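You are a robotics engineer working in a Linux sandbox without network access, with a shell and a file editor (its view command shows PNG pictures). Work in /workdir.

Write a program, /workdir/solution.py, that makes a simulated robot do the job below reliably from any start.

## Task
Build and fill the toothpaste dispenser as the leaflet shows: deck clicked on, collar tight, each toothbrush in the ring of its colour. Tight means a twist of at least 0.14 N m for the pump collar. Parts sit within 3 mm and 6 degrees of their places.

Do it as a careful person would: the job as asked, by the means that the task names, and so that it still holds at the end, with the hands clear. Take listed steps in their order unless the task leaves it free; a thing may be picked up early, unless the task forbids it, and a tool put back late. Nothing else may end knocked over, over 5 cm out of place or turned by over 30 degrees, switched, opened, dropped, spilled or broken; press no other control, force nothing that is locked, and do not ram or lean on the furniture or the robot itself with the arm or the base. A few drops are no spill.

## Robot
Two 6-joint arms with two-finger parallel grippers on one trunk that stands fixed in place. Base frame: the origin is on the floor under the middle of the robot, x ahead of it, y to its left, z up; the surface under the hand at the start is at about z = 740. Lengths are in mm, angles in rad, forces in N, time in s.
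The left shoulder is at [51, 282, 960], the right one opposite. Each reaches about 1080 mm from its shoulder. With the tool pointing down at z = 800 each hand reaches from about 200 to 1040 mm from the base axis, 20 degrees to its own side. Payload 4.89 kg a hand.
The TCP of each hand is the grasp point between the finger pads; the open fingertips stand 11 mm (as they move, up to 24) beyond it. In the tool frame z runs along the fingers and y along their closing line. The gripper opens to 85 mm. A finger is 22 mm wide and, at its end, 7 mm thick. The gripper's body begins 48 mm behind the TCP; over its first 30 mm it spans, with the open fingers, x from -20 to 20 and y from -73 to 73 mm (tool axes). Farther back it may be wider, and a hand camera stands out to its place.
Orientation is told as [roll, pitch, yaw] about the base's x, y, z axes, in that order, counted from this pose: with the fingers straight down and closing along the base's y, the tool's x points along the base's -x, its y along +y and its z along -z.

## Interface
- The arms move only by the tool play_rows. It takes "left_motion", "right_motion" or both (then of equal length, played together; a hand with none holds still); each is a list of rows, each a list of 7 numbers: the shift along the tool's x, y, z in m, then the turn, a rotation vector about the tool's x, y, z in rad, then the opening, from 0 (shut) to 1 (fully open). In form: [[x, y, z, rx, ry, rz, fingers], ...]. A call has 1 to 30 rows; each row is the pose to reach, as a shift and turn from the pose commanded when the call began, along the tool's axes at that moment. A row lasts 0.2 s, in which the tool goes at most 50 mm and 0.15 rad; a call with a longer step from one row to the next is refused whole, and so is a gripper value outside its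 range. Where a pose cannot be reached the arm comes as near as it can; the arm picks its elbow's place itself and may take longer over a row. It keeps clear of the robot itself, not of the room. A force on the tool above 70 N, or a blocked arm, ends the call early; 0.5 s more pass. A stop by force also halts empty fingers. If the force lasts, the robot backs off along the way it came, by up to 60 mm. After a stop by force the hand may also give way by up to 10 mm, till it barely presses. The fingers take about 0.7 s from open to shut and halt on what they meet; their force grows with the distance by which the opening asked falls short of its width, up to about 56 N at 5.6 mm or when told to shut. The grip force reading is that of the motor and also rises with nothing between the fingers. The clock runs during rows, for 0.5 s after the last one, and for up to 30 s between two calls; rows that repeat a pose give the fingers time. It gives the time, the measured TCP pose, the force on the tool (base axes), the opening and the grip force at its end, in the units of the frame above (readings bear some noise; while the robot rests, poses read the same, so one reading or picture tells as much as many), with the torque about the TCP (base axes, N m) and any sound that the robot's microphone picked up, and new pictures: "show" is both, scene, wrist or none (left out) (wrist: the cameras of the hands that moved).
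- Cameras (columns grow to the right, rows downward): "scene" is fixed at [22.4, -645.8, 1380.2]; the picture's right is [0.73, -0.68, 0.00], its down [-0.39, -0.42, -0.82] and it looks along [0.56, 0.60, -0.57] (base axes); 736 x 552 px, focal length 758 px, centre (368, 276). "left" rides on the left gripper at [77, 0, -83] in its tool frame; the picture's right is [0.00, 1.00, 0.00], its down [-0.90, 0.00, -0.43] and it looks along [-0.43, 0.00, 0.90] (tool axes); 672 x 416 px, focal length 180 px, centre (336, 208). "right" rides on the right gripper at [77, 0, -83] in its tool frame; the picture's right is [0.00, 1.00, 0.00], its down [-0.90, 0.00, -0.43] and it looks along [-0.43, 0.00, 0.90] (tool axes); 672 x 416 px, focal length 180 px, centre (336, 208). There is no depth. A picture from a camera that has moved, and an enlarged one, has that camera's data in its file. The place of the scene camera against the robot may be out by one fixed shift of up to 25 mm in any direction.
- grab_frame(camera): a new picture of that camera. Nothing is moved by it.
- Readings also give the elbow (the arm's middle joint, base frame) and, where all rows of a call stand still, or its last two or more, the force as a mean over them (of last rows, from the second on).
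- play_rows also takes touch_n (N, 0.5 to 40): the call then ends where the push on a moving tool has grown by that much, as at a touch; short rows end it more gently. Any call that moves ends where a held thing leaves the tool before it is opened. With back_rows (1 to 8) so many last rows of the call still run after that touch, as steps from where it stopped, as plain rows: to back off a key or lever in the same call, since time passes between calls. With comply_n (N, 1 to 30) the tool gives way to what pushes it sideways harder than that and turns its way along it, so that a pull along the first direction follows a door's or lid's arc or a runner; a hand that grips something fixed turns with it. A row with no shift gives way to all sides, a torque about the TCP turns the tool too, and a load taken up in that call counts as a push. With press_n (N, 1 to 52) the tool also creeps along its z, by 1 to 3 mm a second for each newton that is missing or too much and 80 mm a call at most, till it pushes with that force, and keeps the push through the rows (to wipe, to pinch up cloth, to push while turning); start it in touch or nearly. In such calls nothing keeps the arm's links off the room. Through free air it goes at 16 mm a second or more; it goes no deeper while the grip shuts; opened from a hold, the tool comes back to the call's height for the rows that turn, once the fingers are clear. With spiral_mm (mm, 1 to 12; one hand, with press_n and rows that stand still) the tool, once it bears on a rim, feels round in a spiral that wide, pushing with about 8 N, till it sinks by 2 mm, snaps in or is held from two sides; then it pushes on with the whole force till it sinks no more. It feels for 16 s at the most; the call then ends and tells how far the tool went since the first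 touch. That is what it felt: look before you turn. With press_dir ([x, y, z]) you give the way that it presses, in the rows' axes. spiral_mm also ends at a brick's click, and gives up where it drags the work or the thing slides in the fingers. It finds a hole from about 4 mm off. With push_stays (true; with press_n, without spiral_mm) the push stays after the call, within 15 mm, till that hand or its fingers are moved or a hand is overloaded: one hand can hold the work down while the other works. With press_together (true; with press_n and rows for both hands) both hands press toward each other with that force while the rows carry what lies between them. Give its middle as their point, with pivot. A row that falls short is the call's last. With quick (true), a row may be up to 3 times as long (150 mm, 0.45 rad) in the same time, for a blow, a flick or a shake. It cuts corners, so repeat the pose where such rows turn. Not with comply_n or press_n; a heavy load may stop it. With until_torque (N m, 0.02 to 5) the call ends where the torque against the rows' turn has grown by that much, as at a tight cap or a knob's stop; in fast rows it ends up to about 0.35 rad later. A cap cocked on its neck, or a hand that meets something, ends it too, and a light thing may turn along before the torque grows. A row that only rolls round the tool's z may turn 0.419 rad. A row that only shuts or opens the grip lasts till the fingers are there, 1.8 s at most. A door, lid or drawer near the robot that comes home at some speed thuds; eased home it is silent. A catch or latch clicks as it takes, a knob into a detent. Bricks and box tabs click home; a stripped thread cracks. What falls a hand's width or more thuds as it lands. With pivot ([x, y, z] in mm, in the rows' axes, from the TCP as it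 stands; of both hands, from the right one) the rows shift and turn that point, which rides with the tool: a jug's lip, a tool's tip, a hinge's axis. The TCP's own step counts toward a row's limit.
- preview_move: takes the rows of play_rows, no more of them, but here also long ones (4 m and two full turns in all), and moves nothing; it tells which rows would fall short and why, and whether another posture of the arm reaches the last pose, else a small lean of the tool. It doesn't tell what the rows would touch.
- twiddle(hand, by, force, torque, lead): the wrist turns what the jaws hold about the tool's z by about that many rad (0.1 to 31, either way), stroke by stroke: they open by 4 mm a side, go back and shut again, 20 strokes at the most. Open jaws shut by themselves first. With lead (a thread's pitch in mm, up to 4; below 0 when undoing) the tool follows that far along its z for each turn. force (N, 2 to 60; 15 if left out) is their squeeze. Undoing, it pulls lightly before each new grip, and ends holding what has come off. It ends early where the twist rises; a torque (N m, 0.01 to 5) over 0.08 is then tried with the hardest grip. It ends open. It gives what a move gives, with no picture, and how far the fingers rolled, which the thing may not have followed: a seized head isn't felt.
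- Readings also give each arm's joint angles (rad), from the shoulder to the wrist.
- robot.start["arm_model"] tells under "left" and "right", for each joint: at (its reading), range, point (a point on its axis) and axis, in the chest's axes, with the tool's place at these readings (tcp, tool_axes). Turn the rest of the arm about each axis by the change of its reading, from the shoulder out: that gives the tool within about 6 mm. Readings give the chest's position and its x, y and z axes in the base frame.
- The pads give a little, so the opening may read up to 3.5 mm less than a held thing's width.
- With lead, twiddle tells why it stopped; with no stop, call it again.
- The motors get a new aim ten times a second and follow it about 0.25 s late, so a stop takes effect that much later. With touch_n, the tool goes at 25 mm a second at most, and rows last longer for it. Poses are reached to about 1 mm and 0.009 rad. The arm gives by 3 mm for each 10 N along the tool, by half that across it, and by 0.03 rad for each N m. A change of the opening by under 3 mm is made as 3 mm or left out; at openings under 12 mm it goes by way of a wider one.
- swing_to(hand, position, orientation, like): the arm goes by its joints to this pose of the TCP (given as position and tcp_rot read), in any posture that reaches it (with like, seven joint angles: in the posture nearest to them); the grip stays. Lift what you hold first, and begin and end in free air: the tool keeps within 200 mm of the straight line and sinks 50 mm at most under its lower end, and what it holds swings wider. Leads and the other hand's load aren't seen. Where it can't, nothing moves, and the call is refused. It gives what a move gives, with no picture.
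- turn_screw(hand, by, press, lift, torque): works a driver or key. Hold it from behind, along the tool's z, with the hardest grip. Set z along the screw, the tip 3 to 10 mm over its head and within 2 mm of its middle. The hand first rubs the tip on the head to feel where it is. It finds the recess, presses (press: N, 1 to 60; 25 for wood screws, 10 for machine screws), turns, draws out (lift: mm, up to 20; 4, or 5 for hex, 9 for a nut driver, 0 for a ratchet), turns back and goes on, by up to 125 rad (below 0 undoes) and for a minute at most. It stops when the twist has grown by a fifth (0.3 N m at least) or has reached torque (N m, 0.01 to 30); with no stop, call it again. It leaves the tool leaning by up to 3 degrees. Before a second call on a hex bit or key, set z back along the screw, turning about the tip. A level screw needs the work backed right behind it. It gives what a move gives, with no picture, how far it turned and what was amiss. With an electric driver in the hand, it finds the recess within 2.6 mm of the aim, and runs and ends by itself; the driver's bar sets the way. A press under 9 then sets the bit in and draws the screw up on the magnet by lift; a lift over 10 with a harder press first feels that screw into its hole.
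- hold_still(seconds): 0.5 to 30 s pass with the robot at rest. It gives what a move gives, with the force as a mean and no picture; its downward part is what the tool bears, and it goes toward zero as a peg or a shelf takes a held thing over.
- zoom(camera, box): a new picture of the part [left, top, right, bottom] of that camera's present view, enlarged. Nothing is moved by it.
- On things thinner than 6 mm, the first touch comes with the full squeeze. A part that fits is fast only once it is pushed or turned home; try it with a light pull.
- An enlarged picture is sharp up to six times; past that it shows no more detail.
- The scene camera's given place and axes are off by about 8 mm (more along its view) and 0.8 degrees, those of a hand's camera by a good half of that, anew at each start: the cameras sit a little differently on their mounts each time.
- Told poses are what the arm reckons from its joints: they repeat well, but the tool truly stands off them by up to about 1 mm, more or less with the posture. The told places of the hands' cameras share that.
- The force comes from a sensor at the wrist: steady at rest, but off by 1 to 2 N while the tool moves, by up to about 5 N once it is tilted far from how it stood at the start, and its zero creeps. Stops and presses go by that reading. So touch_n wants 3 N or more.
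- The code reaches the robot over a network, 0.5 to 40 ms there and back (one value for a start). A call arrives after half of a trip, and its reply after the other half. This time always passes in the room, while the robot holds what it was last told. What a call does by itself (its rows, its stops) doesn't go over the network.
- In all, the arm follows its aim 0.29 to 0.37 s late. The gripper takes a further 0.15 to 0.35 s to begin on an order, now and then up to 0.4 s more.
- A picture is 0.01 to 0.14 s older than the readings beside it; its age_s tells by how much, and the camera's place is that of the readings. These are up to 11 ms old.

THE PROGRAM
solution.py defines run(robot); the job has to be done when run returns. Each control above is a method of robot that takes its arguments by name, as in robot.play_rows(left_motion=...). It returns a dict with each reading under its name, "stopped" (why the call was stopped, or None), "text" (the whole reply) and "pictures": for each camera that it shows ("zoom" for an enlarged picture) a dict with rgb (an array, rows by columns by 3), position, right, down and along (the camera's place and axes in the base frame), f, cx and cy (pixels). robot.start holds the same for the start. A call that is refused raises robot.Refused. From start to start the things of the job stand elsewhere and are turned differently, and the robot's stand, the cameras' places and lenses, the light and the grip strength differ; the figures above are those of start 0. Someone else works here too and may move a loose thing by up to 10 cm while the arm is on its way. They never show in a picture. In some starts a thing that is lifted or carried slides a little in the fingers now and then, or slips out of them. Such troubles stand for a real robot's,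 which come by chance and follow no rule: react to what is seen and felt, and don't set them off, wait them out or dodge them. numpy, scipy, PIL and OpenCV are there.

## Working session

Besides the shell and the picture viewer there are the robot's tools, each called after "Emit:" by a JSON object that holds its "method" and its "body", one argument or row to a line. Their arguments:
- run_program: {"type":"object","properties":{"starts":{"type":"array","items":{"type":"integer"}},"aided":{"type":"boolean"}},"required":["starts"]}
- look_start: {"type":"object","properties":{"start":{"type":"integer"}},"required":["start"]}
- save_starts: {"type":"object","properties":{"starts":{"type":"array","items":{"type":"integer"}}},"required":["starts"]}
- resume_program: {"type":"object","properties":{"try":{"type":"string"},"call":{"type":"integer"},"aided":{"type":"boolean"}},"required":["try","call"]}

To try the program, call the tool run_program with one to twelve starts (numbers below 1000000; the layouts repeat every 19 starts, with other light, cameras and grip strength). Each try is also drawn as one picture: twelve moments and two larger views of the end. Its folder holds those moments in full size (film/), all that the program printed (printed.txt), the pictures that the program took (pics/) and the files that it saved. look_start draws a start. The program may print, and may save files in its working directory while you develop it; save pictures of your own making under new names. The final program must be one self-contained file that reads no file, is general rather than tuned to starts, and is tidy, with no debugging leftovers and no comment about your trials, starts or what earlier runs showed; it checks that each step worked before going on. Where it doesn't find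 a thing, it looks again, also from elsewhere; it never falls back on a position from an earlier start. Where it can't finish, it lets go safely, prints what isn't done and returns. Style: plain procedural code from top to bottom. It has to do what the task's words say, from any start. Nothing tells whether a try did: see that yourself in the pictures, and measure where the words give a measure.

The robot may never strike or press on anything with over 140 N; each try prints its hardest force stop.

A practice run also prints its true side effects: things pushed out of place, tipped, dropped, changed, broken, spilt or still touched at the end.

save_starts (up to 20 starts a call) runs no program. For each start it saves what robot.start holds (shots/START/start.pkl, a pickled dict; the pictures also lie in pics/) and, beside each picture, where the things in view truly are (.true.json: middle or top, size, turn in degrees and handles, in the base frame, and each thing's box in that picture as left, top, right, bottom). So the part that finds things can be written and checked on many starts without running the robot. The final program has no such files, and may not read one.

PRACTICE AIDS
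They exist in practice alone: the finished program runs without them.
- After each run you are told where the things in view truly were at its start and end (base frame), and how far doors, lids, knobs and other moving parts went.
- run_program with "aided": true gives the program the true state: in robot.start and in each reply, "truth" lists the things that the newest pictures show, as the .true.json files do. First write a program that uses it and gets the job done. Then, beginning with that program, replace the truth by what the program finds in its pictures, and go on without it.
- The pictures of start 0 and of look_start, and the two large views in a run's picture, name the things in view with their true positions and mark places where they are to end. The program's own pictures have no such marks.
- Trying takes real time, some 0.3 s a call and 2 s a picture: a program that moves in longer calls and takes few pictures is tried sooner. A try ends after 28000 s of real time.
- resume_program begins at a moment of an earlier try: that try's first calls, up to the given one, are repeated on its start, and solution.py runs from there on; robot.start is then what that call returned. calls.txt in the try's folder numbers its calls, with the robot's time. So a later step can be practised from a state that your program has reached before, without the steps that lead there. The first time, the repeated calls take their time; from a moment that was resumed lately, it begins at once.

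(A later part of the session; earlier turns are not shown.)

```bash
cd /workdir && sed -n 201,400p src/60_plan.py; cat src/70_look.py
```

```text
            cost = 8 - depth / 4 + np.linalg.norm(spot - MODELS[name]["middle"]) / 20
            for grasp in grasps((0, 0, 0), width, depth, (0,), range(0, 360, 15), cost=cost):
                tool = shift(*spot) @ closing @ grasp["tool"]
                dots = apply(inverse(tool), MODELS[name]["dots"])
                between = dots[(np.abs(dots[:, 0]) < 11) & (dots[:, 2] < fingertip(width) - 1), 1]
                if (len(between) and np.ptp(between) > width - 2
                        and not ((dots > limits[..., 0]) & (dots < limits[..., 1])).all(2).any()):
                    found.append({**grasp, "tool": tool})
    return found


def seat_on(parent, spot, depth, yaws, way=UP, snug=0, nose=(0, 0, 0)):
    """A part's place on its parent.

    The part is free depth along the way out, and a tight fit for the last snug mm. Its nose enters first.
    """
    return {"parent": parent, "poses": [shift(*spot) @ turn("z", yaw) for yaw in yaws], "depth": depth,
            "way": np.array(way), "snug": snug, "nose": nose}


def resting_place(pose, depth):
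    return {**seat_on(None, None, depth, ()), "poses": [pose]}


ANY_TURN = range(0, 360, 15)
SEATS = {
    "pump": seat_on("case", (-76, -22, 4), 18, (0, 90, 180, 270), snug=14),
    "brush rest": seat_on("case", (-45, 40, 4), 8, (0, 180)),
    "paddle": seat_on("case", (-76, -56.05, 4), 58, (0,)),
    "drawer": seat_on("case", (60, -31, 4), 64, (0,), (0, -1, 0), nose=(0, 32, 15)),
    "deck": seat_on("case", (0, 0, 56), 30, (0,), snug=3, nose=(-76, -22, 0)),
    "collar": seat_on("pump", (0, 0, 64), 18, ANY_TURN, snug=7),
    "soap holder": seat_on("deck", (2, -28, DECK_TOP), 6, (0, 180)),
    "soap": seat_on("soap holder", (0, 0, 4), 12, (0, 180)),
    **{name: seat_on("deck", (84, y, DECK_TOP), 7, ANY_TURN) for name, y in zip(BEAKERS, (31, -31))},
    "tube": seat_on("pump", (0, 0, 59.5), 23, (0, 180), snug=4),
    **{name: seat_on("deck", (x, RING_Y, -49), 61, (0,), snug=4) for name, x in RING_X.items()},
}


def seat_poses(job, seat):
    """The poses in which a part is in a seat, and the way out of it."""
    parent = job["poses"].get(seat["parent"], np.eye(4))
    if seat["parent"] == "pump":
        parent = shift(*apply(parent, (0, 0, 80))) @ turn("z", heading(job["poses"]["case"])) @ shift(z=-80)
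    return [parent @ pose for pose in seat["poses"]], parent[:3, :3] @ seat["way"]


def nearest(poses, pose):
    return max(poses, key=lambda other: np.sum(other[:3, :3] * pose[:3, :3]))


def offset(name, a, b):
    """How far apart two poses of a part are, in mm and in degrees."""
    middle = MODELS[name]["middle"]
    turned = angle_between(a[:3, 2], b[:3, 2]) if name in ROUND else np.degrees(np.linalg.norm(rotation_vector(inverse(a) @ b)))
    return np.linalg.norm(apply(a, middle) - apply(b, middle)), turned


def ways_to_take(job, maps, pose, options):
    """Each hand and grasp that can take a part from a pose, with its cost and the opening to come with."""
    found = []
    for hand, grasp in itertools.product(HANDS, options):
        tool = pose @ grasp["tool"]
        if joints(hand, shift(z=HOVER) @ tool) is None:
            continue
        cost, opening = min((stance_cost(maps, hand, tool, (opening, grasp["width"])) + extra, opening)
                            for spare, extra in ((22, 0), (13, 0.5), (7, 1.5))
                            for opening in [min(grasp["width"] + spare, OPEN)])
        if cost < np.inf:
            crossing = max(-SIDE[hand] * tool[1, 3], 0) / 150
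            doubt = sum(1.5 + 3 * (plan["grasp"] is grasp) for plan in job["failed"] if plan["hand"] == hand)
            found.append({"hand": hand, "grasp": grasp, "opening": opening, "cost": cost + grasp["cost"] + crossing + doubt})
    return sorted(found, key=lambda plan: plan["cost"])


def best_transfer(job, maps, takes, seat):
    """The cheapest of the ways to take a part that also brings it into a seat, or None."""
    (targets, way), best = seat_poses(job, seat), None
    for take, target in itertools.product(takes, targets):
        if best and take["cost"] >= best["cost"]:
            break
        hand, grasp = take["hand"], take["grasp"]
        tool = target @ grasp["tool"]
        before = shift(*(way * (seat["depth"] + 4))) @ tool
        if joints(hand, shift(z=35) @ before) is None or stance_cost(maps, hand, before, (grasp["width"],)) == np.inf:
            continue
        cost = take["cost"] + stance_cost(maps, hand, shift(*(way * grasp["drop"])) @ tool, (grasp["width"], grasp["width"] + RELEASE))
        if cost < (best["cost"] if best else np.inf):
            best = {**take, "seat": seat, "target": target, "cost": cost}
    return best


def floor_plan(case):
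    """Dots on the table under the case, and in front of it where the drawer and the fingers pass."""
    areas = [itertools.product(range(-120, 121, 5), range(-65, 66, 5), [0]), itertools.product(range(22, 99, 4), range(-160, -64, 4), [0])]
    return apply(case, list(itertools.chain(*areas)))


def case_site(job):
    """The pose nearest to its present one in which the case leaves room for the drawer, within reach."""
    case, maps = job["poses"]["case"], height_maps(job, "case", *(set(SEATS) - set(BRUSHES)))
    plan = floor_plan(np.eye(4))
    before = shift(y=-70, z=35) @ SEATS["drawer"]["poses"][0] @ GRASPS["drawer"][0]["tool"]
    moves = itertools.product(range(-96, 97, 6), range(-96, 97, 6), range(-24, 25, 4))
    for x, y, yaw in sorted(moves, key=lambda step: np.linalg.norm(np.multiply(step, (1, 1, 2)))):
        moved = any((x, y, yaw))
        site = case @ shift(x, y) @ turn("z", yaw) if moved else case
        dots = apply(site, plan)
        if (headroom(maps, dots)[int(moved)] > -2 and inside(job["table"], dots).min() > 0
                and min(stance_cost(maps, hand, site @ before, (14,)) for hand in HANDS) < 2 - 0.5 * moved):
            return site
    return case


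def free_space(maps, areas):
    """How far each place is from the things on the table and from areas that are to stay clear."""
    taken = (maps[:, :, -1] > TABLE + 0.5).astype(np.uint8)
    for area in areas:
        cv2.fillConvexPoly(taken, cv2.convexHull(map_cells(area)), 1)
    return cv2.distanceTransform(1 - taken, cv2.DIST_L2, 3)


def free_spots(job, space, name, attitude):
    """Poses on the bare table for a part in a given attitude and turn, the nearest first."""
    model = MODELS[name]
    spots = np.stack(np.meshgrid(*[np.arange(*limits, 15) for limits in job["table"].T], [0]), axis=-1).reshape(-1, 3)
    middle = apply(attitude, model["middle"]) * (1, 1, 0)
    outlines = spots[:, None] + apply(attitude, np.r_[model["extremes"], model["dots"][:80]]) - middle
    cells = map_cells(outlines)
    room = space[cells[..., 1], cells[..., 0]].min(1)
    detour = sum(np.linalg.norm((spots - job["poses"][other][:3, 3])[:, :2], axis=1) for other in (name, "case"))
    cost = np.where((room > 6) & (inside(job["table"], outlines).min(1) > 15), detour - 4 * np.minimum(room, 35), np.inf)
    while cost.min() < np.inf:
        spot = spots[cost.argmin()]
        cost[np.linalg.norm(spots - spot, axis=1) < 100] = np.inf
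        yield shift(*(spot - middle)) @ attitude


def best_stopover(job, name, *clear):
    """The cheapest way to put a part down elsewhere on the table, or None.

    From there it can go to its seat, or it is at least righted a little, brought down or out of an area that is to be clear.
    """
    maps, present, best = height_maps(job, name), job["poses"][name], {"cost": np.inf}
    takes = ways_to_take(job, maps, present, GRASPS[name] + spare_grasps(name))
    space = free_space(maps, [floor_plan(job["poses"]["case"]), *clear])
    attitudes = ATTITUDES[name] + [pose for pose in FALLEN[name] if pose[2, 2] > present[2, 2] - 0.95]
    on_table = any(np.allclose(pose[2], present[2], atol=(0.2, 0.2, 0.1, 3)) for pose in attitudes)
    options = [free_spots(job, space, name, turn("z", yaw) @ pose) for pose in attitudes for yaw in range(0, 360, 45)]
    for rank, poses in enumerate(itertools.islice(itertools.zip_longest(*options), 8)):
        for pose in poses:
            first = pose is not None and best_transfer(job, maps, [take for take in takes if take["cost"] < best["cost"]], resting_place(pose, 5))
            if first and first["cost"] < best["cost"]:
                second = best_transfer(job, maps, ways_to_take(job, maps, pose, GRASPS[name]), SEATS[name])
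                useful = clear or not on_table or pose[2, 2] > present[2, 2] + 0.5
                first["cost"] += second["cost"] if second else 80 - 30 * pose[2, 2] if useful else np.inf
                best = min(best, first, key=lambda plan: plan["cost"])
        if best["cost"] < 6 * (rank + 1):
            break
    return best if best["cost"] < np.inf else None


# ---------------------------------------------------------------- looking at things

def zoom(job, hand, box):
    picture = job["robot"].zoom(camera=hand, box=[int(value) for value in box])["pictures"]["zoom"]
    tool = camera_pose(picture) @ inverse(job["lens"][hand]["place"])
    gripper = gripper_model(round(job["reading"][hand + "_gripper_width"]))
    for holder in HANDS:
        if job["held"][holder]:
            name, grip = job["held"][holder]
            job["poses"][name] = tool_pose(job, holder) @ grip
    keep_picture(job, hand, picture, tool)  # DEBUG
    return view_of(picture, job["mount"][hand], job["grey"].get(hand), [(gripper, tool)])


def view_from(job, hand, tool):
    lens = job["lens"][hand]
    return mounted({**lens, "told": tool @ lens["place"]}, job["mount"][hand])


def look(job, hand, points):
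    """An enlarged view of the points from where the hand stands."""
    lens = job["lens"][hand]
    pixels = project(view_from(job, hand, tool_pose(job, hand)), points)
    low, high = np.clip([pixels.min(0) - 10, pixels.max(0) + 10], 0, lens["size"])
    half = np.maximum(high - low, lens["size"] / 6) / 2
    middle = np.clip((low + high) / 2, half, lens["size"] - half)
    return zoom(job, hand, [*(middle - half), *(middle + half)])


def look_at(job, hand, name):
    """An enlarged view of as much of a thing as the gripper does not hide."""
    tool, dots = tool_pose(job, hand), apply(job["poses"][name], MODELS[name]["dots"])
    gripper = gripper_model(round(job["reading"][hand + "_gripper_width"]))
    shown = ~hidden(view_from(job, hand, tool)["eye"], dots, [(gripper, tool)])
    return look(job, hand, dots[shown] if shown.sum() > 30 else dots)


def others(job, *names):
    return [(MODELS[other], pose) for other, pose in job["poses"].items() if other not in names]


def middle_of(job, name):
    return apply(job["poses"][name], MODELS[name]["middle"])


def set_pose(job, name, pose):
    """Notes where a thing is. What is built into the dispenser moves with the case and the deck."""
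    if name in ("case", "deck") and name in job["built"]:
        motion = ground_plan(pose) @ inverse(ground_plan(job["poses"][name]))
        job["poses"].update({other: motion @ job["poses"][other] for other in job["built"]})
    job["poses"][name] = shift(z=max(TABLE - apply(pose, MODELS[name]["extremes"])[:, 2].min(), 0)) @ pose
    job["lost"].discard(name)


def measure(job, hand, name, *slacks):
    """Corrects the pose of a thing from a new picture, within the least slack that will do. Tells whether it was seen."""
    view, models = look_at(job, hand, name), DENTED_TUBES if name == "tube" else [MODELS[name]]
    fits = [max((fit(model, job["poses"][name], [view], others(job, name), slack) for model in models), key=lambda result: result[1])
            for slack in slacks]
    pose, found = fits[-1] if fits[-1][1] > 1.15 * fits[0][1] else fits[0]
    show_fit(job, name, view, pose, [f[1] for f in fits])  # DEBUG
    if found < SEEN:
        job["lost"].add(name)
        return False
    set_pose(job, name, pose)
    return True


def measure_grip(job, hand):
    """Corrects how the held part sits in the fingers. Tells whether it is still there."""
    name, grip = job["held"][hand]
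    tool = tool_pose(job, hand)
    job["poses"][name] = tool @ grip
    view = look_at(job, hand, name)
    model = tube_model(job["reading"][hand + "_gripper_width"] / 35.5) if name == "tube" else MODELS[name]

    def fitted(pose, slack, tries):
        return fit(model, pose, [view], others(job, name), slack, tool @ shift(z=15), tries)

    steady = fitted(tool @ grip, GRIPPED, 4)
    slides = [fitted(shift(z=-slide) @ tool @ grip, SLID, 4) for slide in range(0, 12, 2)]
    slid = fitted(max(slides, key=lambda result: result[1])[0], SLID, 10)
    pose, found = slid if slid[1] > 1.15 * steady[1] else steady
    show_fit(job, name, view, pose, (steady[1], slid[1]))  # DEBUG
    if found > SEEN:
        job["poses"][name], job["held"][hand] = pose, (name, inverse(tool) @ pose)
    return found > SEEN


def calibrate(job, hand):
    """Finds how a hand's camera sits on its mount by looking at the deck from several sides."""
    middle, views = apply(job["poses"]["deck"], (-15, 10, DECK_TOP)), []
    for yaw, lean, distance in ((-90, 0, 240), (-45, 0, 330), (0, -25, 230), (0, 10, 260), (45, 0, 330), (90, 0, 230), (135, 0, 250)):
        tool = shift(*middle) @ turn("z", SIDE[hand] * yaw) @ turn("y", lean) @ DOWN @ shift(-55, 0, 84 - distance)
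        if joints(hand, tool) is not None and travel(job, hand, tool):
            views.append(look(job, hand, apply(job["poses"]["deck"], MODELS["deck"]["corners"] * 1.1)))
    solved = solve_mount(views)
    note(job, "calibrated", hand, len(views), solved and (six(solved[0]), six(solved[1])))  # DEBUG
    if solved:
        job["mount"][hand], job["poses"]["deck"] = solved
        plate = apply(solved[1], MODELS["deck"]["dots"])
        greys = np.concatenate([sample(view["rgb"], project(mounted(view, solved[0]), plate)[None])[0] for view in views])
        job["grey"][hand] = np.median(greys / (greys[:, 1:2] + 1e-6), axis=0)
    return solved is not None


def overview(job, hand, x, y):
    """A wide view from high above a place, or from as near to it as the hand gets. Gives a list of one or none."""
    tool = raised(hand, shift(x, y, LOOKOUT) @ DOWN, LOOKOUT)
    return [zoom(job, hand, job["lens"][hand]["size"][[0, 1, 0, 1]] * (1 / 6, 0, 5 / 6, 2 / 3))] if travel(job, hand, tool) else []


def find_deck(job):
    """Looks over the table until the coloured rings of the deck are seen."""
    for (x, y), hand in itertools.product(((520, 40), (680, 100), (520, 300), (720, 350)), HANDS):
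        for view in overview(job, hand, x, SIDE[hand] * y):
            if (rings := ring_centres(view)) is not None:
                job["poses"]["deck"] = deck_pose(rings)
                return True
    return False


def survey(job, spots):
    """Wide views from above each of the (hand, x, y) spots."""
    return [view for hand, x, y in spots if not job["held"][hand] for view in overview(job, hand, x, y)]


def all_over(job, aside=0.0):
    x, y = job["hub"] + aside
    return [(hand, x + ahead, y + SIDE[hand] * out) for hand in HANDS[::-1]
            for ahead, out in ((60, 110), (290, 110), (290, 370), (60, 370))]


def home_poses(job, name):
    block, homes = HOMES.get(name, (None, []))
    return [job["poses"][block] @ pose for pose in homes if block in job["poses"]]


def best_match(job, name, views, attitudes):
    """Where wide views best show a thing, in its block or in one of the attitudes, and how well (0 to 1)."""
    moving = [name]
    if name in ("case", "deck") and name in job["built"]:
        attitudes, moving = [shift(z=job["poses"][name][2, 3])], job["built"]
    pose, support = detect(MODELS[name], home_poses(job, name), attitudes, views, others(job, *moving), job["table"])
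    note(job, "identify", name, round(support, 2), pose is not None and six(pose))  # DEBUG
    return facing(name, pose, views) if name in BRUSHES and support else pose, support


def take_stock(job):
    """Finds the table and all that is on it. Gives the names of the things that were not found."""
    missing, views = SEARCH_ORDER, []
    job["hub"] = job["poses"]["deck"][:2, 3]
    for aside in (0, -90, 90):
        if missing:
            views += survey(job, all_over(job, aside))
            job["table"] = table_limits(views)
            for name in missing:
                pose, support = best_match(job, name, views, ATTITUDES[name])
                if support > 0.1:
                    set_pose(job, name, pose)
            missing = [name for name in missing if name not in job["poses"]]
    return missing


def viewpoints(job, spot, lean):
    """Hands and tool poses for a look at a spot from all round."""
    maps, found = height_maps(job, *job["lost"]), []
    for yaw in range(0, 360, 45):
        tool = shift(*spot) @ turn("z", yaw) @ turn("y", -lean) @ DOWN @ shift(-20, 0, -170)
        cost, hand = min((stance_cost(maps, hand, tool, (OPEN,)) + 2 * parked(job, hand), hand) for hand in HANDS if not job["held"][hand])
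        if cost < np.inf:
            found.append((hand, tool))
    return found


def simplest(name, pose):
    """Of the poses in which a part looks the same, the one that is upright or has its back up."""
    if name in ("collar", "soap", "paddle") and pose[2, 2] < 0:
        pose = pose @ shift(*(2 * MODELS[name]["middle"])) @ DOWN
    return max((pose @ turn("z", heading(twin)) for twin in SEATS[name]["poses"]), key=lambda twin: twin[2, 1])


def search_near(job, name, spot):
    """Looks closely from several sides for a part that may lie in any way near a spot. Tells whether it was found."""
    maps, spot = height_maps(job, *job["lost"]), np.r_[spot[:2], TABLE + 70]
    region = lathe([(130, TABLE), (100, TABLE + 100)], *spot[:2]).reshape(-1, 3)
    stands = max((viewpoints(job, spot, lean) for lean in (8, 25)), key=lambda found: min(len(found), 3))
    stands = sorted(stands[::1 + (len(stands) > 5)], key=lambda stand: parked(job, stand[0]))
    views = [look(job, hand, region) for hand, tool in stands if travel(job, hand, tool)]
    if len(views) < 2:
        return False
    inserted = [pose @ turn("z", yaw) for pose in home_poses(job, name) + seat_poses(job, SEATS[name])[0][:1] for yaw in range(0, 360, 30)]
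    poses = np.r_[inserted, resting_poses(MODELS[name], maps, spot)]
    pose, support = detect_among(MODELS[name], poses, views, others(job, *job["lost"]))
    show_search(job, name, views, spot, pose, support)  # DEBUG
    if support > 0.25:
        set_pose(job, name, simplest(name, facing(name, pose, views)))
    return support > 0.25


def find_again(job, name):
    """Looks for a thing around where it was, then all over the table. Tells whether it was found."""
    x, y, _ = spot = middle_of(job, name)
    hand = min(HANDS, key=lambda hand: (job["held"][hand] is not None, -SIDE[hand] * y))
    around = [(hand, x + ahead, y + aside) for ahead, aside in ((40, -90), (220, 0), (40, 90))]
    whole = name in ("case", "deck") and name in job["built"]
    for spots in (around, all_over(job), all_over(job, 90)):
        pose, support = best_match(job, name, survey(job, spots), ATTITUDES[name] + FALLEN[name])
        if support > (0.1 if whole else 0.3) and any(pose[2, :3] @ usual[2, :3] > 0.99 for usual in ATTITUDES[name]):
            set_pose(job, name, pose)
            return True
        places = [apply(pose, MODELS[name]["middle"])] if support > 0.05 else []
        if spots is around:
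            places.insert(int(support > 0.2), spot)
        if not whole and any(search_near(job, name, place) for place in places):
            return True
    return False


def find_lost(job):
    return all(find_again(job, name) for name in sorted(job["lost"]))
```

```bash
cd /workdir && cat src/80_handle.py src/85_finish.py src/90_run.py
```

```text
# ---------------------------------------------------------------- taking and placing

GIVE = np.array([0.2, 0.2, 0.48])
SEARCH = [radius * np.array([np.cos(angle), np.sin(angle)])
          for radius, count in ((0, 2), (0.6, 5), (1.3, 9)) for angle in np.arange(count) * 2.4 + np.pi]


def force_on(job, hand):
    return np.array(job["reading"][hand + "_contact_force"])


def ease_off(job, hand, idle):
    """Takes the load off a hand until its force reads as it did when idle."""
    for _ in range(4):
        job["aim"][hand] = tool = tool_pose(job, hand)
        load = (force_on(job, hand) - idle) @ tool[:3, :3]
        if np.linalg.norm(load) < 2.5:
            return
        move(job, hand, tool @ shift(*(load * GIVE)), 8)


def press_down(job, hand, force):
    """Pushes down firmly, then eases off."""
    idle, aim = force_on(job, hand), job["aim"][hand]
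    play(job, hand, [aim] * 15, press_n=force, comply_n=3, press_dir=(-aim[2, :3]).tolist())
    note(job, "pressed", force_on(job, hand), (tool_pose(job, hand) - aim)[:3, 3])  # DEBUG
    ease_off(job, hand, idle)


def advance(job, hand, way, length):
    """Feels ahead against the way, slowly at both ends. Tells whether nothing was met."""
    start = job["aim"][hand]
    steps = [step for k, step in enumerate(np.arange(1.2, length, 1.2)) if step < 5 or step > length - 5 or k % 3 == 0]
    return play(job, hand, [shift(*(-way * step)) @ start for step in [*steps, length]], touch_n=4)


def withdraw(job, hand):
    """Lifts the hand off, and opens it wide on the way."""
    rise(job, hand, 45, 10)
    job["opening"][hand] = OPEN
    rise(job, hand, 20, 6)


def holding(job, hand):
    """Whether the fingers still have the part between them. If not, it has to be looked for."""
    if job["held"][hand] and job["reading"][hand + "_gripper_width"] < job["opening"][hand] + 1.2:
        name, grip = job["held"][hand]
        job["poses"][name], job["held"][hand] = tool_pose(job, hand) @ grip, None
        job["lost"].add(name)
        withdraw(job, hand)
    return job["held"][hand] is not None


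def let_go(job, hand):
    """Opens the fingers a little and lifts the hand off."""
    name, grip = job["held"][hand]
    job["poses"][name], job["held"][hand] = tool_pose(job, hand) @ grip, None
    set_fingers(job, hand, job["reading"][hand + "_gripper_width"] + RELEASE)
    withdraw(job, hand)


def centred(grip, grasp):
    """A part's pose in the hand once the fingers have closed on it, which centres and squares it between them."""
    miss = grip @ grasp["tool"]
    return shift(miss[0, 3], 0, miss[2, 3]) @ turn("y", np.degrees(rotation_vector(miss)[1])) @ inverse(grasp["tool"])


def take(job, name, plan):
    """Grips a part and lifts it, unless it is no longer where it was. Tells whether the hand holds it."""
    hand, grasp = plan["hand"], plan["grasp"]
    squeeze = 6 if name in ("tube", *BEAKERS) else 12

    def still_there(tolerance):
        believed = job["poses"][name]
        return measure(job, hand, name, STANDING, LOOSE) and max(offset(name, believed, job["poses"][name])) < tolerance

    if not travel(job, hand, shift(z=HOVER) @ job["poses"][name] @ grasp["tool"]):
        job["failed"].append(plan)
        return False
    if not still_there(8):
        return False
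    tool = job["poses"][name] @ grasp["tool"]
    if stance_cost(height_maps(job, name), hand, shift(z=0.5) @ tool, (plan["opening"], grasp["width"])) == np.inf:
        return False
    set_fingers(job, hand, plan["opening"])
    settle(job, hand, shift(z=35) @ tool, np.zeros(3), 0.7)
    if move(job, hand, shift(z=-35) @ job["aim"][hand], 4, touch_n=6) and still_there(5):
        width = set_fingers(job, hand, grasp["width"] - squeeze)
        note(job, "gripped", name, width, job["reading"][hand + "_gripper_force"], force_on(job, hand))  # DEBUG
        job["taken at"] = tool_pose(job, hand)
        if job["opening"][hand] + 1.5 < width < grasp["width"] + 3 and move(job, hand, shift(z=10) @ job["aim"][hand], 3, touch_n=7):
            job["held"][hand] = name, centred(inverse(job["taken at"]) @ job["poses"][name], grasp)
            rise(job, hand, HOVER - 10, 12)
            return holding(job, hand)
        move(job, hand, job["taken at"], 3, touch_n=12)
        set_fingers(job, hand, plan["opening"])
    job["lost"].add(name)
    job["failed"].append(plan)
    withdraw(job, hand)
    return False


def measure_seat(job, hand, seat):
    """Corrects the pose of what a seat belongs to. Tells whether that is still about where it was."""
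    if seat["parent"] is None:
        return True
    if not measure(job, hand, "deck" if "deck" in job["built"] else "case", STANDING):
        return False
    if seat["parent"] not in ("case", "deck"):
        measure(job, hand, seat["parent"], SEATED)
        job["lost"].discard(seat["parent"])
    return True


def remaining(job, plan):
    """The tool pose that puts the held part in its seat, the way out of the seat, and how far out the part is."""
    targets, way = seat_poses(job, plan["seat"])
    target, grip = nearest(targets, plan["target"]), job["held"][plan["hand"]][1]
    return target @ inverse(grip), way, (tool_pose(job, plan["hand"]) @ grip - target)[:3, 3] @ way


def bring(job, plan):
    """Carries the held part to the mouth of its seat. Tells whether it got there."""
    hand, seat = plan["hand"], plan["seat"]
    measure_grip(job, hand)
    if seat is SEATS["deck"]:
        # from right above, the deck would hide the case
        ahead = job["poses"]["case"][:3, 1] * np.sign(job["poses"]["case"][0, 1])
        if not (travel(job, hand, shift(*(70 * UP - 130 * ahead)) @ remaining(job, plan)[0]) and measure_seat(job, hand, seat)):
            return False
    goal, way, _ = remaining(job, plan)
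    return travel(job, hand, shift(*(way * (seat["depth"] + 5) + 12 * UP)) @ goal)


def feel_in(job, plan):
    """Feels the held part into its seat, trying a little aside where it meets the rim. Tells whether it went in."""
    hand, seat = plan["hand"], plan["seat"]
    drop = plan["grasp"]["drop"] if seat["parent"] else 0
    for aside in SEARCH:
        if not (holding(job, hand) and (seat is SEATS["deck"] or measure_seat(job, hand, seat))):
            return False
        measure_grip(job, hand)
        (goal, way, left), grip = remaining(job, plan), job["held"][hand][1]
        note(job, "insert", job["held"][hand][0], aside, "left", round(left, 2), "off", (tool_pose(job, hand) @ grip - goal @ grip)[:3, 3])  # DEBUG
        if left < max(drop, seat["snug"]) + 2:
            return True
        level = way[2] < 0.5
        if level and left < seat["depth"] - 3:
            advance(job, hand, way, min(left - drop, 26))
            continue
        out = min(left, seat["depth"]) + 2.5
        if out > left:
            move(job, hand, shift(*(way * (out - left))) @ job["aim"][hand])
        across = unit(np.cross(way, UP if level else goal[:3, 1]))
        step = np.r_[way * out + aside @ [np.cross(across, way), across], 0.007 * aside[0] * UP]
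        settle(job, hand, nudged(goal, step, apply(goal @ grip, seat["nose"])), apply(grip, seat["nose"]))
        advance(job, hand, way, 8 if level else out - (drop or -1.5))
    return False


def transfer(job, name, plan):
    """Takes a part and puts it into the seat of a plan, or else back."""
    hand = plan["hand"]
    note(job, "=== transfer", name, hand, round(plan["cost"], 1), plan["opening"], six(plan["grasp"]["tool"]), plan["seat"]["parent"])  # DEBUG
    if not take(job, name, plan):
        return
    origin = job["taken at"] @ job["held"][hand][1]
    back = {**plan, "seat": resting_place(origin, 38 if name in HOMES else 5), "target": origin}
    for attempt in (plan, plan, back):
        if bring(job, attempt) and feel_in(job, attempt):
            if attempt["seat"] is SEATS["deck"]:
                press_down(job, hand, 35)
                measure_grip(job, hand)
                note(job, "left", remaining(job, plan)[2])  # DEBUG
            let_go(job, hand)
        if not holding(job, hand):
            return
        job["failed"].append(plan)
        _, way, left = remaining(job, attempt)
        move(job, hand, shift(*(way * max(attempt["seat"]["depth"] + 5 - left, 0))) @ job["aim"][hand], 8)
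        find_lost(job)


def put_aside(job, name, *clear):
    """Puts a part down elsewhere on the table. Tells whether there was a way to."""
    plan = best_stopover(job, name, *clear)
    if plan:
        transfer(job, name, plan)
    return plan is not None


def easiest(job, options, openings, *stances):
    """The hand and the one of the grasps that best suit all (maps, pose of the part) stances, or two Nones."""
    choices = [(sum(stance_cost(maps, hand, pose @ grasp["tool"], np.add(grasp["width"], openings)) for maps, pose in stances)
                + grasp["cost"] + parked(job, hand), hand, grasp) for hand in HANDS for grasp in options
               if all(joints(hand, shift(z=35) @ pose @ grasp["tool"]) is not None for _, pose in stances)]
    return min([(np.inf, None, None), *choices], key=lambda choice: choice[0])[1:]


def slide_case(job, site):
    """Takes the case by a wall and slides it to a site, unless it is no longer where it was. Tells whether there was a way to."""
    believed, after = job["poses"]["case"], {**job, "poses": dict(job["poses"])}
    set_pose(after, "case", site)
    hand, grasp = easiest(job, CASE_WALLS, (16,), (height_maps(job), believed), (height_maps(after), site))
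    note(job, "=== slide case", hand, six(inverse(believed) @ site))  # DEBUG
    if (hand and travel(job, hand, shift(z=35) @ believed @ grasp["tool"]) and measure(job, hand, "case", STANDING)
            and max(offset("case", believed, job["poses"]["case"])) < 5):
        tool = job["poses"]["case"] @ grasp["tool"]
        set_fingers(job, hand, 20)
        if move(job, hand, shift(z=25) @ tool, 10) and move(job, hand, tool, 4, touch_n=6) and 1.5 < set_fingers(job, hand, 0) < 7:
            grip = inverse(tool_pose(job, hand)) @ job["poses"]["case"]
            move(job, hand, site @ grasp["tool"], 3, touch_n=12)
            set_pose(job, "case", shift(z=TABLE) @ ground_plan(tool_pose(job, hand) @ grip))
        set_fingers(job, hand, 20)
        withdraw(job, hand)
        measure(job, hand, "case", STANDING)
    return hand is not None


def lying_in(job, area):
    """The loose parts that reach into an area, which is given by dots on the table."""
    return [name for name in SEATS if name not in job["built"]
            and headroom(height_maps({"poses": {name: job["poses"][name]}}), area)[1] < -2]


def move_toward_seat(job, name):
    """Makes the next move that brings a part nearer to its seat. Tells whether there was one."""
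    if name == "drawer":
        site = case_site(job)
        stays = site is job["poses"]["case"]
        if obstacles := [other for other in lying_in(job, floor_plan(site)) if other != name or not stays]:
            return any(put_aside(job, other, floor_plan(site)) for other in obstacles)
        if not stays:
            return slide_case(job, site)
    maps = height_maps(job, name)
    if plan := best_transfer(job, maps, ways_to_take(job, maps, job["poses"][name], GRASPS[name]), SEATS[name]):
        transfer(job, name, plan)
        return True
    around = lathe([(radius, TABLE) for radius in range(20, 121, 10)], *middle_of(job, name)[:2], 64).reshape(-1, 3)
    return put_aside(job, name) or any(put_aside(job, other, around) for other in lying_in(job, around) if other != name)


# ---------------------------------------------------------------- pushing home, tightening and checking

TIGHT = 0.18


def own_seat(job, name):
    """The pose of a part in its seat, the way out of the seat, and how far out the part is."""
    targets, way = seat_poses(job, SEATS[name])
    target = nearest(targets, job["poses"][name])
    return target, way, (job["poses"][name] - target)[:3, 3] @ way


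def entered(job, name):
    """Whether a part is at least some way into its seat."""
    target, way, left = own_seat(job, name)
    distance, angle = offset(name, job["poses"][name], shift(*(way * left)) @ target)
    return left < SEATS[name]["depth"] - 1 and distance < 8 and angle < 12


def push_home(job, name):
    """Pushes a part home with the fingertips. Tells whether they got there."""
    maps, (target, way, left) = height_maps(job, name), own_seat(job, name)
    start = shift(*(way * (max(left, 0) + 5)))
    hand, push = easiest(job, PUSHES[name], (0,), (maps, target), (maps, start @ target))
    if not hand:
        return False
    goal, home = target @ push["tool"], False
    job["opening"][hand] = push["width"]
    if travel(job, hand, shift(z=15) @ start @ goal) and move(job, hand, start @ goal, 3, touch_n=4):
        advance(job, hand, way, max(left, 0) + 5.7)
        if SEATS[name]["snug"]:
            press_down(job, hand, 50)
        left = (tool_pose(job, hand) - goal)[:3, 3] @ way
        job["poses"][name], home = shift(*(way * left)) @ target, abs(left) < 2
        note(job, "pushed", hand, push["cost"], left)  # DEBUG
        move(job, hand, shift(*(3 * way)) @ job["aim"][hand])
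    withdraw(job, hand)
    if not home:
        measure_seat(job, hand, SEATS[name])
    return home


def square(job, name, pinches, spare):
    """Centres and squares a part in its seat by closing the fingers round it. Tells whether they closed that far."""
    target = own_seat(job, name)[0]
    hand, pinch = easiest(job, pinches, (0, spare), (height_maps(job, name), target))
    if not hand:
        return False
    tool, closed = target @ pinch["tool"], False
    job["opening"][hand] = pinch["width"] + spare
    if travel(job, hand, shift(z=20) @ tool):
        settle(job, hand, shift(z=16) @ tool, np.zeros(3), 0.4)
        if move(job, hand, shift(z=-16) @ job["aim"][hand], 3, touch_n=4):
            set_fingers(job, hand, pinch["width"] + 7)
            closed = set_fingers(job, hand, pinch["width"] + 0.6) < pinch["width"] + 3
            note(job, "pinch", job["reading"][hand + "_gripper_width"], job["reading"][hand + "_gripper_force"], force_on(job, hand))  # DEBUG
            set_fingers(job, hand, pinch["width"] + 12)
    withdraw(job, hand)
    return closed


def widest_arc(job, middle):
    """The hand and the longest run of tool poses, 10 degrees apart, through which it can turn about a spot."""
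    maps, arcs = height_maps(job, "collar"), []
    for hand in HANDS:
        tools = [shift(*middle) @ DOWN @ turn("z", angle) for angle in range(0, 360, 10)]
        free = [stance_cost(maps, hand, tool, (38 + RELEASE,)) < np.inf and abs(joints(hand, tool)[5]) < 2.6
                and joints(hand, shift(z=HOVER) @ tool) is not None for tool in tools]
        for is_free, run in itertools.groupby(zip(tools * 2, free * 2), key=lambda pair: pair[1]):
            if is_free:
                arcs.append((hand, [tool for tool, _ in run]))
    return max(arcs, key=lambda arc: len(arc[1]) - 10 * parked(job, arc[0]), default=(None, []))


def twist_on(job, hand):
    """The torque against a clockwise turn about the tool's axis, as a mean of a few readings."""
    moments = []
    for _ in range(3):
        job["reading"] = job["robot"].hold_still(seconds=0.5)
        moments.append(job["reading"][hand + "_moment"])
    return -np.mean(moments, axis=0) @ job["aim"][hand][:3, 2]


def roll(job, hand, degrees, pace, **options):
    start = job["aim"][hand]
    angles = np.linspace(0, degrees, int(abs(degrees) / pace) + 2)[1:]
    return play(job, hand, [start @ turn("z", angle) for angle in angles], **options)


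def twist_tight(job, hand, idle):
    """Turns on in small steps until the twist has stayed high enough. Tells whether it did."""
    twists = [0.0, 0.0]
    for _ in range(20):
        roll(job, hand, 2, 2)
        twists.append(twist_on(job, hand) - idle)
        if np.mean(twists[-3:]) > TIGHT:
            note(job, "final twist", np.round(twists[2:], 2))  # DEBUG
            return True
    note(job, "no twist", np.round(twists[2:], 2))  # DEBUG
    return False


def tighten(job):
    """Screws the collar down stroke by stroke, then twists it tight. Tells whether it felt tight."""
    target, _, left = own_seat(job, "collar")
    hand, arc = widest_arc(job, (target @ GRASPS["collar"][0]["tool"])[:3, 3])
    if len(arc) < 9:
        return False
    first, stroke, tight = shift(z=max(left, 0)) @ arc[0], 10 * (len(arc) - 6), False
    job["opening"][hand] = 38 + RELEASE
    if travel(job, hand, shift(z=25) @ first) and move(job, hand, first, 3, touch_n=5):
        for _ in range(1500 // stroke + 2):
            idle_force, idle_twist = force_on(job, hand), twist_on(job, hand)
            if abs(set_fingers(job, hand, 26) - 38) > 3:
                break
            tight = not roll(job, hand, stroke, 4, press_n=6, until_torque=0.07) and twist_tight(job, hand, idle_twist)
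            note(job, "stroke", stroke, (tool_pose(job, hand) - arc[0])[:3, 3], force_on(job, hand))  # DEBUG
            ease_off(job, hand, idle_force)
            set_fingers(job, hand, 38 + RELEASE)
            if tight:
                break
            roll(job, hand, -((heading(first) - heading(job["aim"][hand]) + 10) % 360 - 10), 7.5)
    withdraw(job, hand)
    if not tight and measure_seat(job, hand, SEATS["collar"]):
        measure(job, hand, "collar", LOOSE)
    return tight


def seen_in_seat(job, hand, name):
    """Looks, from where a hand stands, whether a part sits in its seat."""
    job["poses"][name] = own_seat(job, name)[0]
    if not (measure_seat(job, hand, SEATS[name]) and measure(job, hand, name, PLACED, LOOSE)):
        return False
    target = own_seat(job, name)[0]
    distance, angle = offset(name, job["poses"][name], target)
    note(job, "placed", name, distance, angle)  # DEBUG
    if distance > 3 or angle > 5:
        return False
    job["poses"][name] = target
    return True


def in_place(job, name):
    """Looks whether a part sits in its seat, and again from the clearest sides if it does not seem to."""
    if seen_in_seat(job, min(HANDS, key=lambda hand: parked(job, hand)), name):
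        return True
    dots = apply(job["poses"][name], MODELS[name]["dots"][:200])
    stands = sorted(viewpoints(job, dots.mean(0), 25), key=lambda stand: hidden(view_from(job, *stand)["eye"], dots, others(job, name)).mean())
    return any(travel(job, hand, tool) and seen_in_seat(job, hand, name) for hand, tool in stands[:2])


def finish(job, name):
    """Brings a part that has entered its seat all the way home. Tells whether that was felt and seen."""
    if name == "collar":
        felt = tighten(job)
    elif name in PUSHES:
        felt = push_home(job, name)
    else:
        felt = all(square(job, name, *pinch) for pinch in PINCHES.get(name, []))
    return felt and in_place(job, name)


# ---------------------------------------------------------------- the whole job

def new_job(robot):
    job = {"robot": robot, "reading": robot.start, "poses": {}, "built": set(), "lost": set(), "clicked": False,
           "held": dict.fromkeys(HANDS), "opening": dict.fromkeys(HANDS, OPEN), "aim": {},
           "mount": dict.fromkeys(HANDS, np.eye(4)), "lens": {}, "grey": {}}
    for hand in HANDS:
        picture = robot.grab_frame(camera=hand)["pictures"][hand]
        job["aim"][hand] = tool_pose(job, hand)
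        job["lens"][hand] = {"place": inverse(job["aim"][hand]) @ camera_pose(picture), "f": picture["f"],
                             "centre": np.array([picture["cx"], picture["cy"]]), "size": np.array(picture["rgb"].shape[1::-1])}
    return job


def get_ready(job):
    """Calibrates the cameras and finds all things. Gives what went wrong, or None."""
    for hand in HANDS:
        move(job, hand, raised(hand, job["aim"][hand], LOOKOUT))
    for hand in HANDS:
        if not any((attempt == 0 and "deck" in job["poses"] or find_deck(job)) and calibrate(job, hand) for attempt in range(3)):
            return "the deck was not found"
    missing = take_stock(job)
    return "not found: " + ", ".join(missing) if missing else None


def install(job, name):
    """Brings a part into its seat, starting over from where things are when a step fails. Tells whether it is in."""
    job["failed"], failures = [], 0
    for _ in range(14):
        if any(job["held"].values()) or not find_lost(job):
            break
        if entered(job, name) and (failures < 2 or name in ("drawer", "collar")):
            job["built"].add(name)
            if finish(job, name):
                return True
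            failures += 1
        else:
            job["built"].discard(name)
            if not move_toward_seat(job, name):
                break
            failures = 0
    job["built"].discard(name)
    return False


def build(job):
    """Puts the parts in, in the order of the leaflet, and looks the loose ones over at the end. Gives what went wrong, or None."""
    job["built"].add("case")
    for _ in range(3):
        for name in [name for name in SEATS if name not in job["built"]]:
            checkpoint(job, name)  # DEBUG
            job["clicked"] = False
            if not install(job, name):
                return f"the {name} could not be put in"
            if name == "deck" and not job["clicked"]:
                print("The deck is pressed fully down, but no click was heard.")
        checkpoint(job, "inspection")  # DEBUG
        displaced = {name for name in ("soap", *BEAKERS, "tube", *BRUSHES) if not in_place(job, name)}
        if not displaced:
            return None
        job["built"] -= displaced
    return "some parts do not stay in their places"


def stand_down(job):
    """Sets whatever a hand still holds down where it was taken, and takes both hands clear."""
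    for hand in HANDS:
        if holding(job, hand) and travel(job, hand, shift(z=HOVER) @ job["taken at"]):
            move(job, hand, job["taken at"], 4, touch_n=4)
            let_go(job, hand)
    for hand in HANDS:
        travel(job, hand, PARKED[hand])


def run(robot):
    job = new_job(robot)
    try:
        trouble = get_ready(job) or build(job)
    except robot.Refused as refusal:
        trouble = f"the robot refused a call ({refusal})"
    stand_down(job)
    if trouble:
        print(f"Stopped: {trouble}. Not done: {', '.join(name for name in SEATS if name not in job['built'])}.")
    else:
        print("The dispenser is built and filled.")
```

```bash
cd /workdir && cat dev/dbg.py dev/mock.py dev/all.py tmp/ed.py tmp/lg.sh tmp/res.sh dev/resume_run.py
```

```text
import warnings as _w;_w.filterwarnings("ignore",message="Gimbal")
import pickle as _pickle, time as _time, os as _os, json as _json, glob as _glob
np.set_printoptions(precision=2,suppress=True,linewidth=200)
_N=[0]
def six(T): return np.r_[T[:3,3],Rotation.from_matrix(T[:3,:3]).as_euler('xyz',degrees=True)]
def note(job,*a):
    with open('log.txt','a') as f: print(f"[{job['reading']['t']:.0f}s c{_time.process_time():.0f}]",*a,file=f)
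def draw(v,bodies,others=()):
    im=(255*(np.clip(v['rgb'],0,255)/255)**.8).astype(np.uint8)
    for i,(m,T) in enumerate(bodies):
        n,s=contour(m,T,v,bodies[:i]+bodies[i+1:]+list(others))
        for u in project(v,apply(T,edge_points(m,n,s))): im[int(round(u[1])):int(round(u[1]))+1,int(round(u[0]))]=(255,0,255)
    return im
def keep_picture(job,hand,picture,tool):
    _N[0]+=1;_os.makedirs('v',exist_ok=True)
    p=dict(picture);p['rgb']=cv2.imencode('.jpg',p['rgb'],[cv2.IMWRITE_JPEG_QUALITY,97,cv2.IMWRITE_JPEG_SAMPLING_FACTOR,cv2.IMWRITE_JPEG_SAMPLING_FACTOR_444])[1]
    j={k:v for k,v in job.items() if k not in('robot','reading','views','free')};j['reading']={k:v for k,v in job['reading'].items() if k not in('pictures','arm_model')}
    _pickle.dump(dict(picture=p,hand=hand,tool=tool,job=j),open(f'v/{_N[0]:03d}.pkl','wb'))
def show_fit(job,name,view,pose,found):
    old=job['poses'].get(name,pose);m=MODELS[name]['middle']
    note(job,f'  fit#{_N[0]}',name,np.round(found,2),'d',apply(pose,m)-apply(old,m),np.degrees(rotation_vector(pose@inverse(old))))
    im=draw(view,[(MODELS[name],pose)],others(job,name));cv2.putText(im,f'{_N[0]} {name} {np.round(found,2)}',(5,20),0,0.7,(255,255,0),2)
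    cv2.imwrite(f'v/{_N[0]:03d}.jpg',im[...,::-1],[cv2.IMWRITE_JPEG_QUALITY,92,cv2.IMWRITE_JPEG_SAMPLING_FACTOR,cv2.IMWRITE_JPEG_SAMPLING_FACTOR_444])
_NAMES={'dispenser case':'case','brush rest':'brush rest','paste pump':'pump','push paddle':'paddle','floss drawer':'drawer','mint toothpaste':'tube','small beaker':'first beaker','soap holder':'soap holder','amber soap':'soap','top deck':'deck','pump collar':'collar',**{c+' toothbrush':c+' brush' for c in('red','yellow','green','blue')}}
def true_poses(items):
    P={}
    for t in items:
        n=_NAMES.get(t['name'])
        if n is None: continue
        c=t['centre']
        if n=='tube': T=shift(c[0],c[1],753)@turn('z',t['yaw'])@turn('x',97.2)@shift(0,0,-77.5)
        else: T=shift(*c)@turn('z',t['yaw'])@shift(*-MODELS[n]['middle']);T[2,3]=t['foot_top_z'][0]
        if n=='first beaker' and n in P and np.linalg.norm((P[n]-T)[:3,3])>20: n='second beaker'
        P[n]=T
    if 'paddle' in P: P['paddle block']=P['paddle']@shift(0,45,-4)
    for k,c in enumerate(('yellow','blue','red','green')):
        if c+' brush' in P: P['brush block']=P[c+' brush']@shift(67.5-45*k,0,-4)
    return P
def layout_truth(s):
    items=[]
    for d in _glob.glob('/workdir/shots/*'):
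        if int(d.split('/')[-1])%19==s%19:
            for f in _glob.glob(d+'/pics/*.true.json'):
                j=_json.load(open(f));items+=j if isinstance(j,list) else j['things']
    f=f'/workdir/runs/009_start{s%19}/truth.pkl'
    if _os.path.exists(f): items+=_pickle.load(open(f,'rb'))
    return true_poses(items)
RESUME=None
def checkpoint(job,name):
    j={k:v for k,v in job.items() if k not in('robot','reading')}
    _os.makedirs('cp',exist_ok=True);_pickle.dump(j,open(f'cp/{name}.pkl','wb'));note(job,'## checkpoint',name,'t',job['reading']['t'])
def restore(job):
    if not RESUME: return False
    job.update(_pickle.load(open(f'/workdir/runs/{RESUME[0]}/cp/{RESUME[1]}.pkl','rb')));return True
def extra_text(r):
    return ' | '.join(l for l in r['text'].split('\n') if not l.startswith(('t:','left_','right_','chest','truth','left joints allow','right joints allow')) and l.strip()).split('; the commanded')[0].replace('the force on the tool changed by as much as was asked','touch')[:400]
def heard(job,hand):
    x=extra_text(job['reading'])
    if x: note(job,'   >',x)
def show_search(job,name,views,spot,pose,support):
    note(job,f'  search#{_N[0]}',len(views),name,round(support,2),'spot',spot[:2],'middle',apply(pose,MODELS[name]['middle']),six(pose)[3:])
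    im=np.hstack([draw(v,[(MODELS[name],pose)],others(job,*job['lost'])) for v in views])
    cv2.imwrite(f'v/{_N[0]:03d}.jpg',im[...,::-1],[cv2.IMWRITE_JPEG_QUALITY,92,cv2.IMWRITE_JPEG_SAMPLING_FACTOR,cv2.IMWRITE_JPEG_SAMPLING_FACTOR_444])
# kinematic dry run: real planning and motion code, perfect perception and contacts
exec(open('/workdir/dev/all.py').read())
class Mock:
    class Refused(Exception): pass
    def __init__(s,job): s.job=job;s.T={h:job['aim'][h].copy() for h in HANDS};s.w={h:85. for h in HANDS};s.t=0;s.width=0;s.turned=0
    def read(s,stopped=None):
        r={'t':s.t,'stopped':stopped,'text':'snap'}
        for h in HANDS:
            r[h+'_position']=s.T[h][:3,3];r[h+'_tcp_rot']=Rotation.from_matrix((s.T[h]@DOWN)[:3,:3]).as_euler('xyz');r[h+'_contact_force']=[0,0,0]
            r[h+'_moment']=[0,0,.3*(s.turned>18 and s.w[h]<39)];r[h+'_gripper_width']=s.w[h];r[h+'_gripper_force']=0
        return r
    def hold_still(s,seconds): s.t+=seconds;return s.read()
    def play_rows(s,**k):
        h='left' if 'left_motion' in k else 'right';B=s.T[h];assert len(k[h+'_motion'])<=30
        for r in k[h+'_motion']:
            T=B@nudged(np.eye(4),np.r_[np.array(r[:3])*1000,r[3:6]],np.zeros(3));d=inverse(s.T[h])@T
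            assert np.linalg.norm(d[:3,3])<=50 and np.linalg.norm(rotation_vector(d))<=.15,('step',six(d))
            if joints(h,T) is None: s.job.setdefault('unreach',set()).add(s.job.get('now'))
            s.T[h]=T;s.t+=.2
            w=r[6]*85;s.w[h]=max(w,s.width) if s.w[h]>=s.width-1e-6 else w
            if 'until_torque' in k:
                s.turned+=np.linalg.norm(rotation_vector(d))
                if s.turned>18: return s.read('torque')
        s.t+=.5;return s.read()
LOG=[]
def note(job,*a):
    if a[0]=='=== transfer' and (a[3]>3.5 or not a[-1]): LOG.append(f"{a[1][:3]}{'' if a[-1] else '*'}:{a[2][0]}{a[3]:.0f}")
    if a[0]=='pushed' and a[2]: LOG.append(f'P{a[1][0]}{a[2]:.0f}')
    if a[0]=='=== slide case': LOG.append(f'SLIDE{a[1] and a[1][0]}{a[2][[0,1,5]].round()}')
    if a[0]=='stroke' and a[1]<150 and f'S{a[1]}' not in LOG: LOG.append(f'S{a[1]}')
def checkpoint(job,name): job['now']=name
def measure(job,hand,name,*a): job['lost'].discard(name);return True
def measure_grip(job,hand): return True
def heard(job,hand): pass
def inspect(job): return []
def face_right(*a): return True
_take,_push,_tighten,_route=take,push_home,tighten,route
def take(job,name,plan): job['robot'].width=plan['grasp']['width'];return _take(job,name,plan)
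def push_home(job,name): job['robot'].width=0;return _push(job,name)
_square,_slide=square,slide_case
def square(job,*a): job['robot'].width=0;return _square(job,*a)
def slide_case(job,*a): job['robot'].width=4;return _slide(job,*a)
def find_again(job,name): LOG.append('FIND');job['lost'].discard(name);return True
def tighten(job): job['robot'].width=38;return _tighten(job)
def route(job,hand,goal):
    r=_route(job,hand,goal)
    if r is None: LOG.append('NOROUTE')
    return r
def dry(job):
    job['robot']=Mock(job);job['reading']=job['robot'].read();job['built']=set();job['clicked']=True;LOG.clear();t=time.time()
    r=build(job);stand_down(job);return f"{' '.join(LOG)} | {r} {job.get('unreach','')} {job['robot'].t:.0f}s cpu{time.time()-t:.0f}"
BASE=pickle.load(open('/workdir/runs/025_start8/cp/pump.pkl','rb'))
import copy
def stock(s):
    fs=sorted(f for f in glob.glob('/workdir/runs/*/cp/pump.pkl') if int(f.split('start')[1].split('/')[0].split('_')[0])%19==s)
    if not fs: return None
    j=pickle.load(open(fs[-1],'rb'))
    if int(fs[-1].split('/')[3][:3])<26:
        p=j['poses']['leaflet']@shift(0,95,0);j['poses']['leaflet']=p@turn('z',180) if p[0,1]<0 else p
    return j
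def random_layout(seed):
    r=np.random.default_rng(seed);U=r.uniform;j=copy.deepcopy(BASE);x0=U(310,520);yc=U(-165,45);P=j['poses']={}
    j['table']=np.array([[x0,yc-680],[x0+695,yc+680]])
    def hull(n,T): return cv2.convexHull(apply(T,MODELS[n]['faces']).reshape(-1,3)[:,:2].astype(np.float32))
    def gap(a,b): return min(-cv2.pointPolygonTest(q,tuple(map(float,p[0])),True) for u,q in((a,b),(b,a)) for p in u) if cv2.intersectConvexConvex(a,b)[0]==0 else -1
    def put(n,f,att=None):
        for _ in range(500):
            x,y,yaw=f();T=shift(x,y)@turn('z',yaw)@(ATTITUDES[n][0])
            h=hull(n,T)
            if h[:,0,0].min()>x0+10 and all(gap(h,hull(m,Q))>22 for m,Q in P.items()): P[n]=T;return
        raise ValueError
    try:
        put('leaflet',lambda:(x0+95+U(398,468),yc+U(-120,80),-90+U(-13,13)))
        put('case',lambda:(x0+U(220,300),yc+U(-65,90),r.choice([-90,90],p=[.6,.4])+U(-25,25)))
        put('deck',lambda:(x0+U(65,130),yc+U(-60,75),-90+U(-8,8)))
        put('brush block',lambda:(x0+U(300,370),yc-U(150,350),-90+U(-30,30)))
        put('paddle block',lambda:(x0+U(95,300),yc+U(360,450),-90+U(-30,30)))
        for n in('tube','brush rest','drawer','pump','collar'): put(n,lambda:(x0+U(40,450),yc+U(120,500),U(0,360)))
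        for n in(*BEAKERS,'soap holder','soap'): put(n,lambda:(x0+U(40,440),yc-U(100,500),U(0,360)))
    except ValueError: return random_layout(seed+100000)
    P['paddle']=P['paddle block']@shift(0,-45,4)
    for k,c in enumerate(('yellow','blue','red','green')): P[c+' brush']=P['brush block']@shift(45*k-67.5,0,4)
    return j
if __name__=='__main__':
    for s in map(int,sys.argv[1:]):
        j=stock(s) if s<19 else random_layout(s)
        if j: print(s,six(j['poses']['case'])[[0,1,5]].round(),dry(j),flush=True)
import glob,sys,pickle,time
for f in sorted(glob.glob('/workdir/src/*.py'))+['/workdir/dev/dbg.py']: exec(compile(open(f).read(),f,'exec'))
sys.path.insert(0,'/workdir/tmp')
from mont import mont
def load(run,n):
    d=pickle.load(open(f'/workdir/runs/{run}/v/{n:03d}.pkl','rb'));d['picture']['rgb']=cv2.imdecode(d['picture']['rgb'],1);j=d['job'];h=d['hand']
    return {**view_of(d['picture'],j['mount'][h],j['grey'].get(h),[(gripper_model(round(j['reading'][h+'_gripper_width'])),d['tool'])]),'tool':d['tool'],'hand':h},j
PAL=np.array([(220,220,220),(150,220,220),(120,130,90),(110,70,50),(220,160,80),(255,255,0),(255,0,0),(0,255,0),(0,0,255),(0,140,120),(60,160,255),(0,0,0)],np.uint8)
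import re,sys
def sub(f,a,b,n=1):
    p='/workdir/src/'+f;s=open(p).read()
    assert s.count(a)>=1,(f,a)
    assert n!=1 or s.count(a)==1,(f,a,s.count(a))
    open(p,'w').write(s.replace(a,b))
def fn(f,name,new):
    """replace a top-level function"""
    p='/workdir/src/'+f;s=open(p).read()
    m=re.search(r'^def '+name+r'\(.*?(?=^\S|\Z)',s,re.S|re.M);assert m,name
    tail=m.group(0)[len(m.group(0).rstrip('\n')):]
    open(p,'w').write(s[:m.start()]+(new.strip('\n')+tail if new.strip() else '')+s[m.end():])
#!/bin/bash
# tmp/lg.sh RUN FROM [N]
sed -n "/checkpoint $2/,\$p" /workdir/runs/$1/log.txt | sed 's/np.float64//g; s/  */ /g; s/stopped in row/row/; s/ (left hand)//; s/ (right hand)//; s/ c[0-9]*\]/]/; s/\([0-9]\.[0-9][0-9]\)[0-9]*/\1/g' | cut -c1-300 | head -${3:-60}
#!/bin/bash
# tmp/res.sh RUN NAME : build for resuming at a checkpoint, print the call number
cd /workdir; echo "RESUME=('$1','$2')" > dev/resume.py; cat $3 dev/none.py >> dev/resume.py; dev/build.sh dev/resume.py
t=$(grep "## checkpoint $2 t" runs/$1/log.txt | awk '{print $NF}'); awk -v t=$t '$2+0<=t+0.25{n=$0} END{print n}' runs/$1/calls.txt
def run(robot):
    job=new_job(robot);lens=job['lens'];restore(job);np.testing.assert_allclose(job['aim']['left'][:3,3],tool_pose(job,'left')[:3,3],atol=5)
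    for name in SEATS:
        if name in job['built']: continue
        checkpoint(job,name)
        if not install(job,name): print('failed',name);break
    else: print('all in')
    stand_down(job)
```

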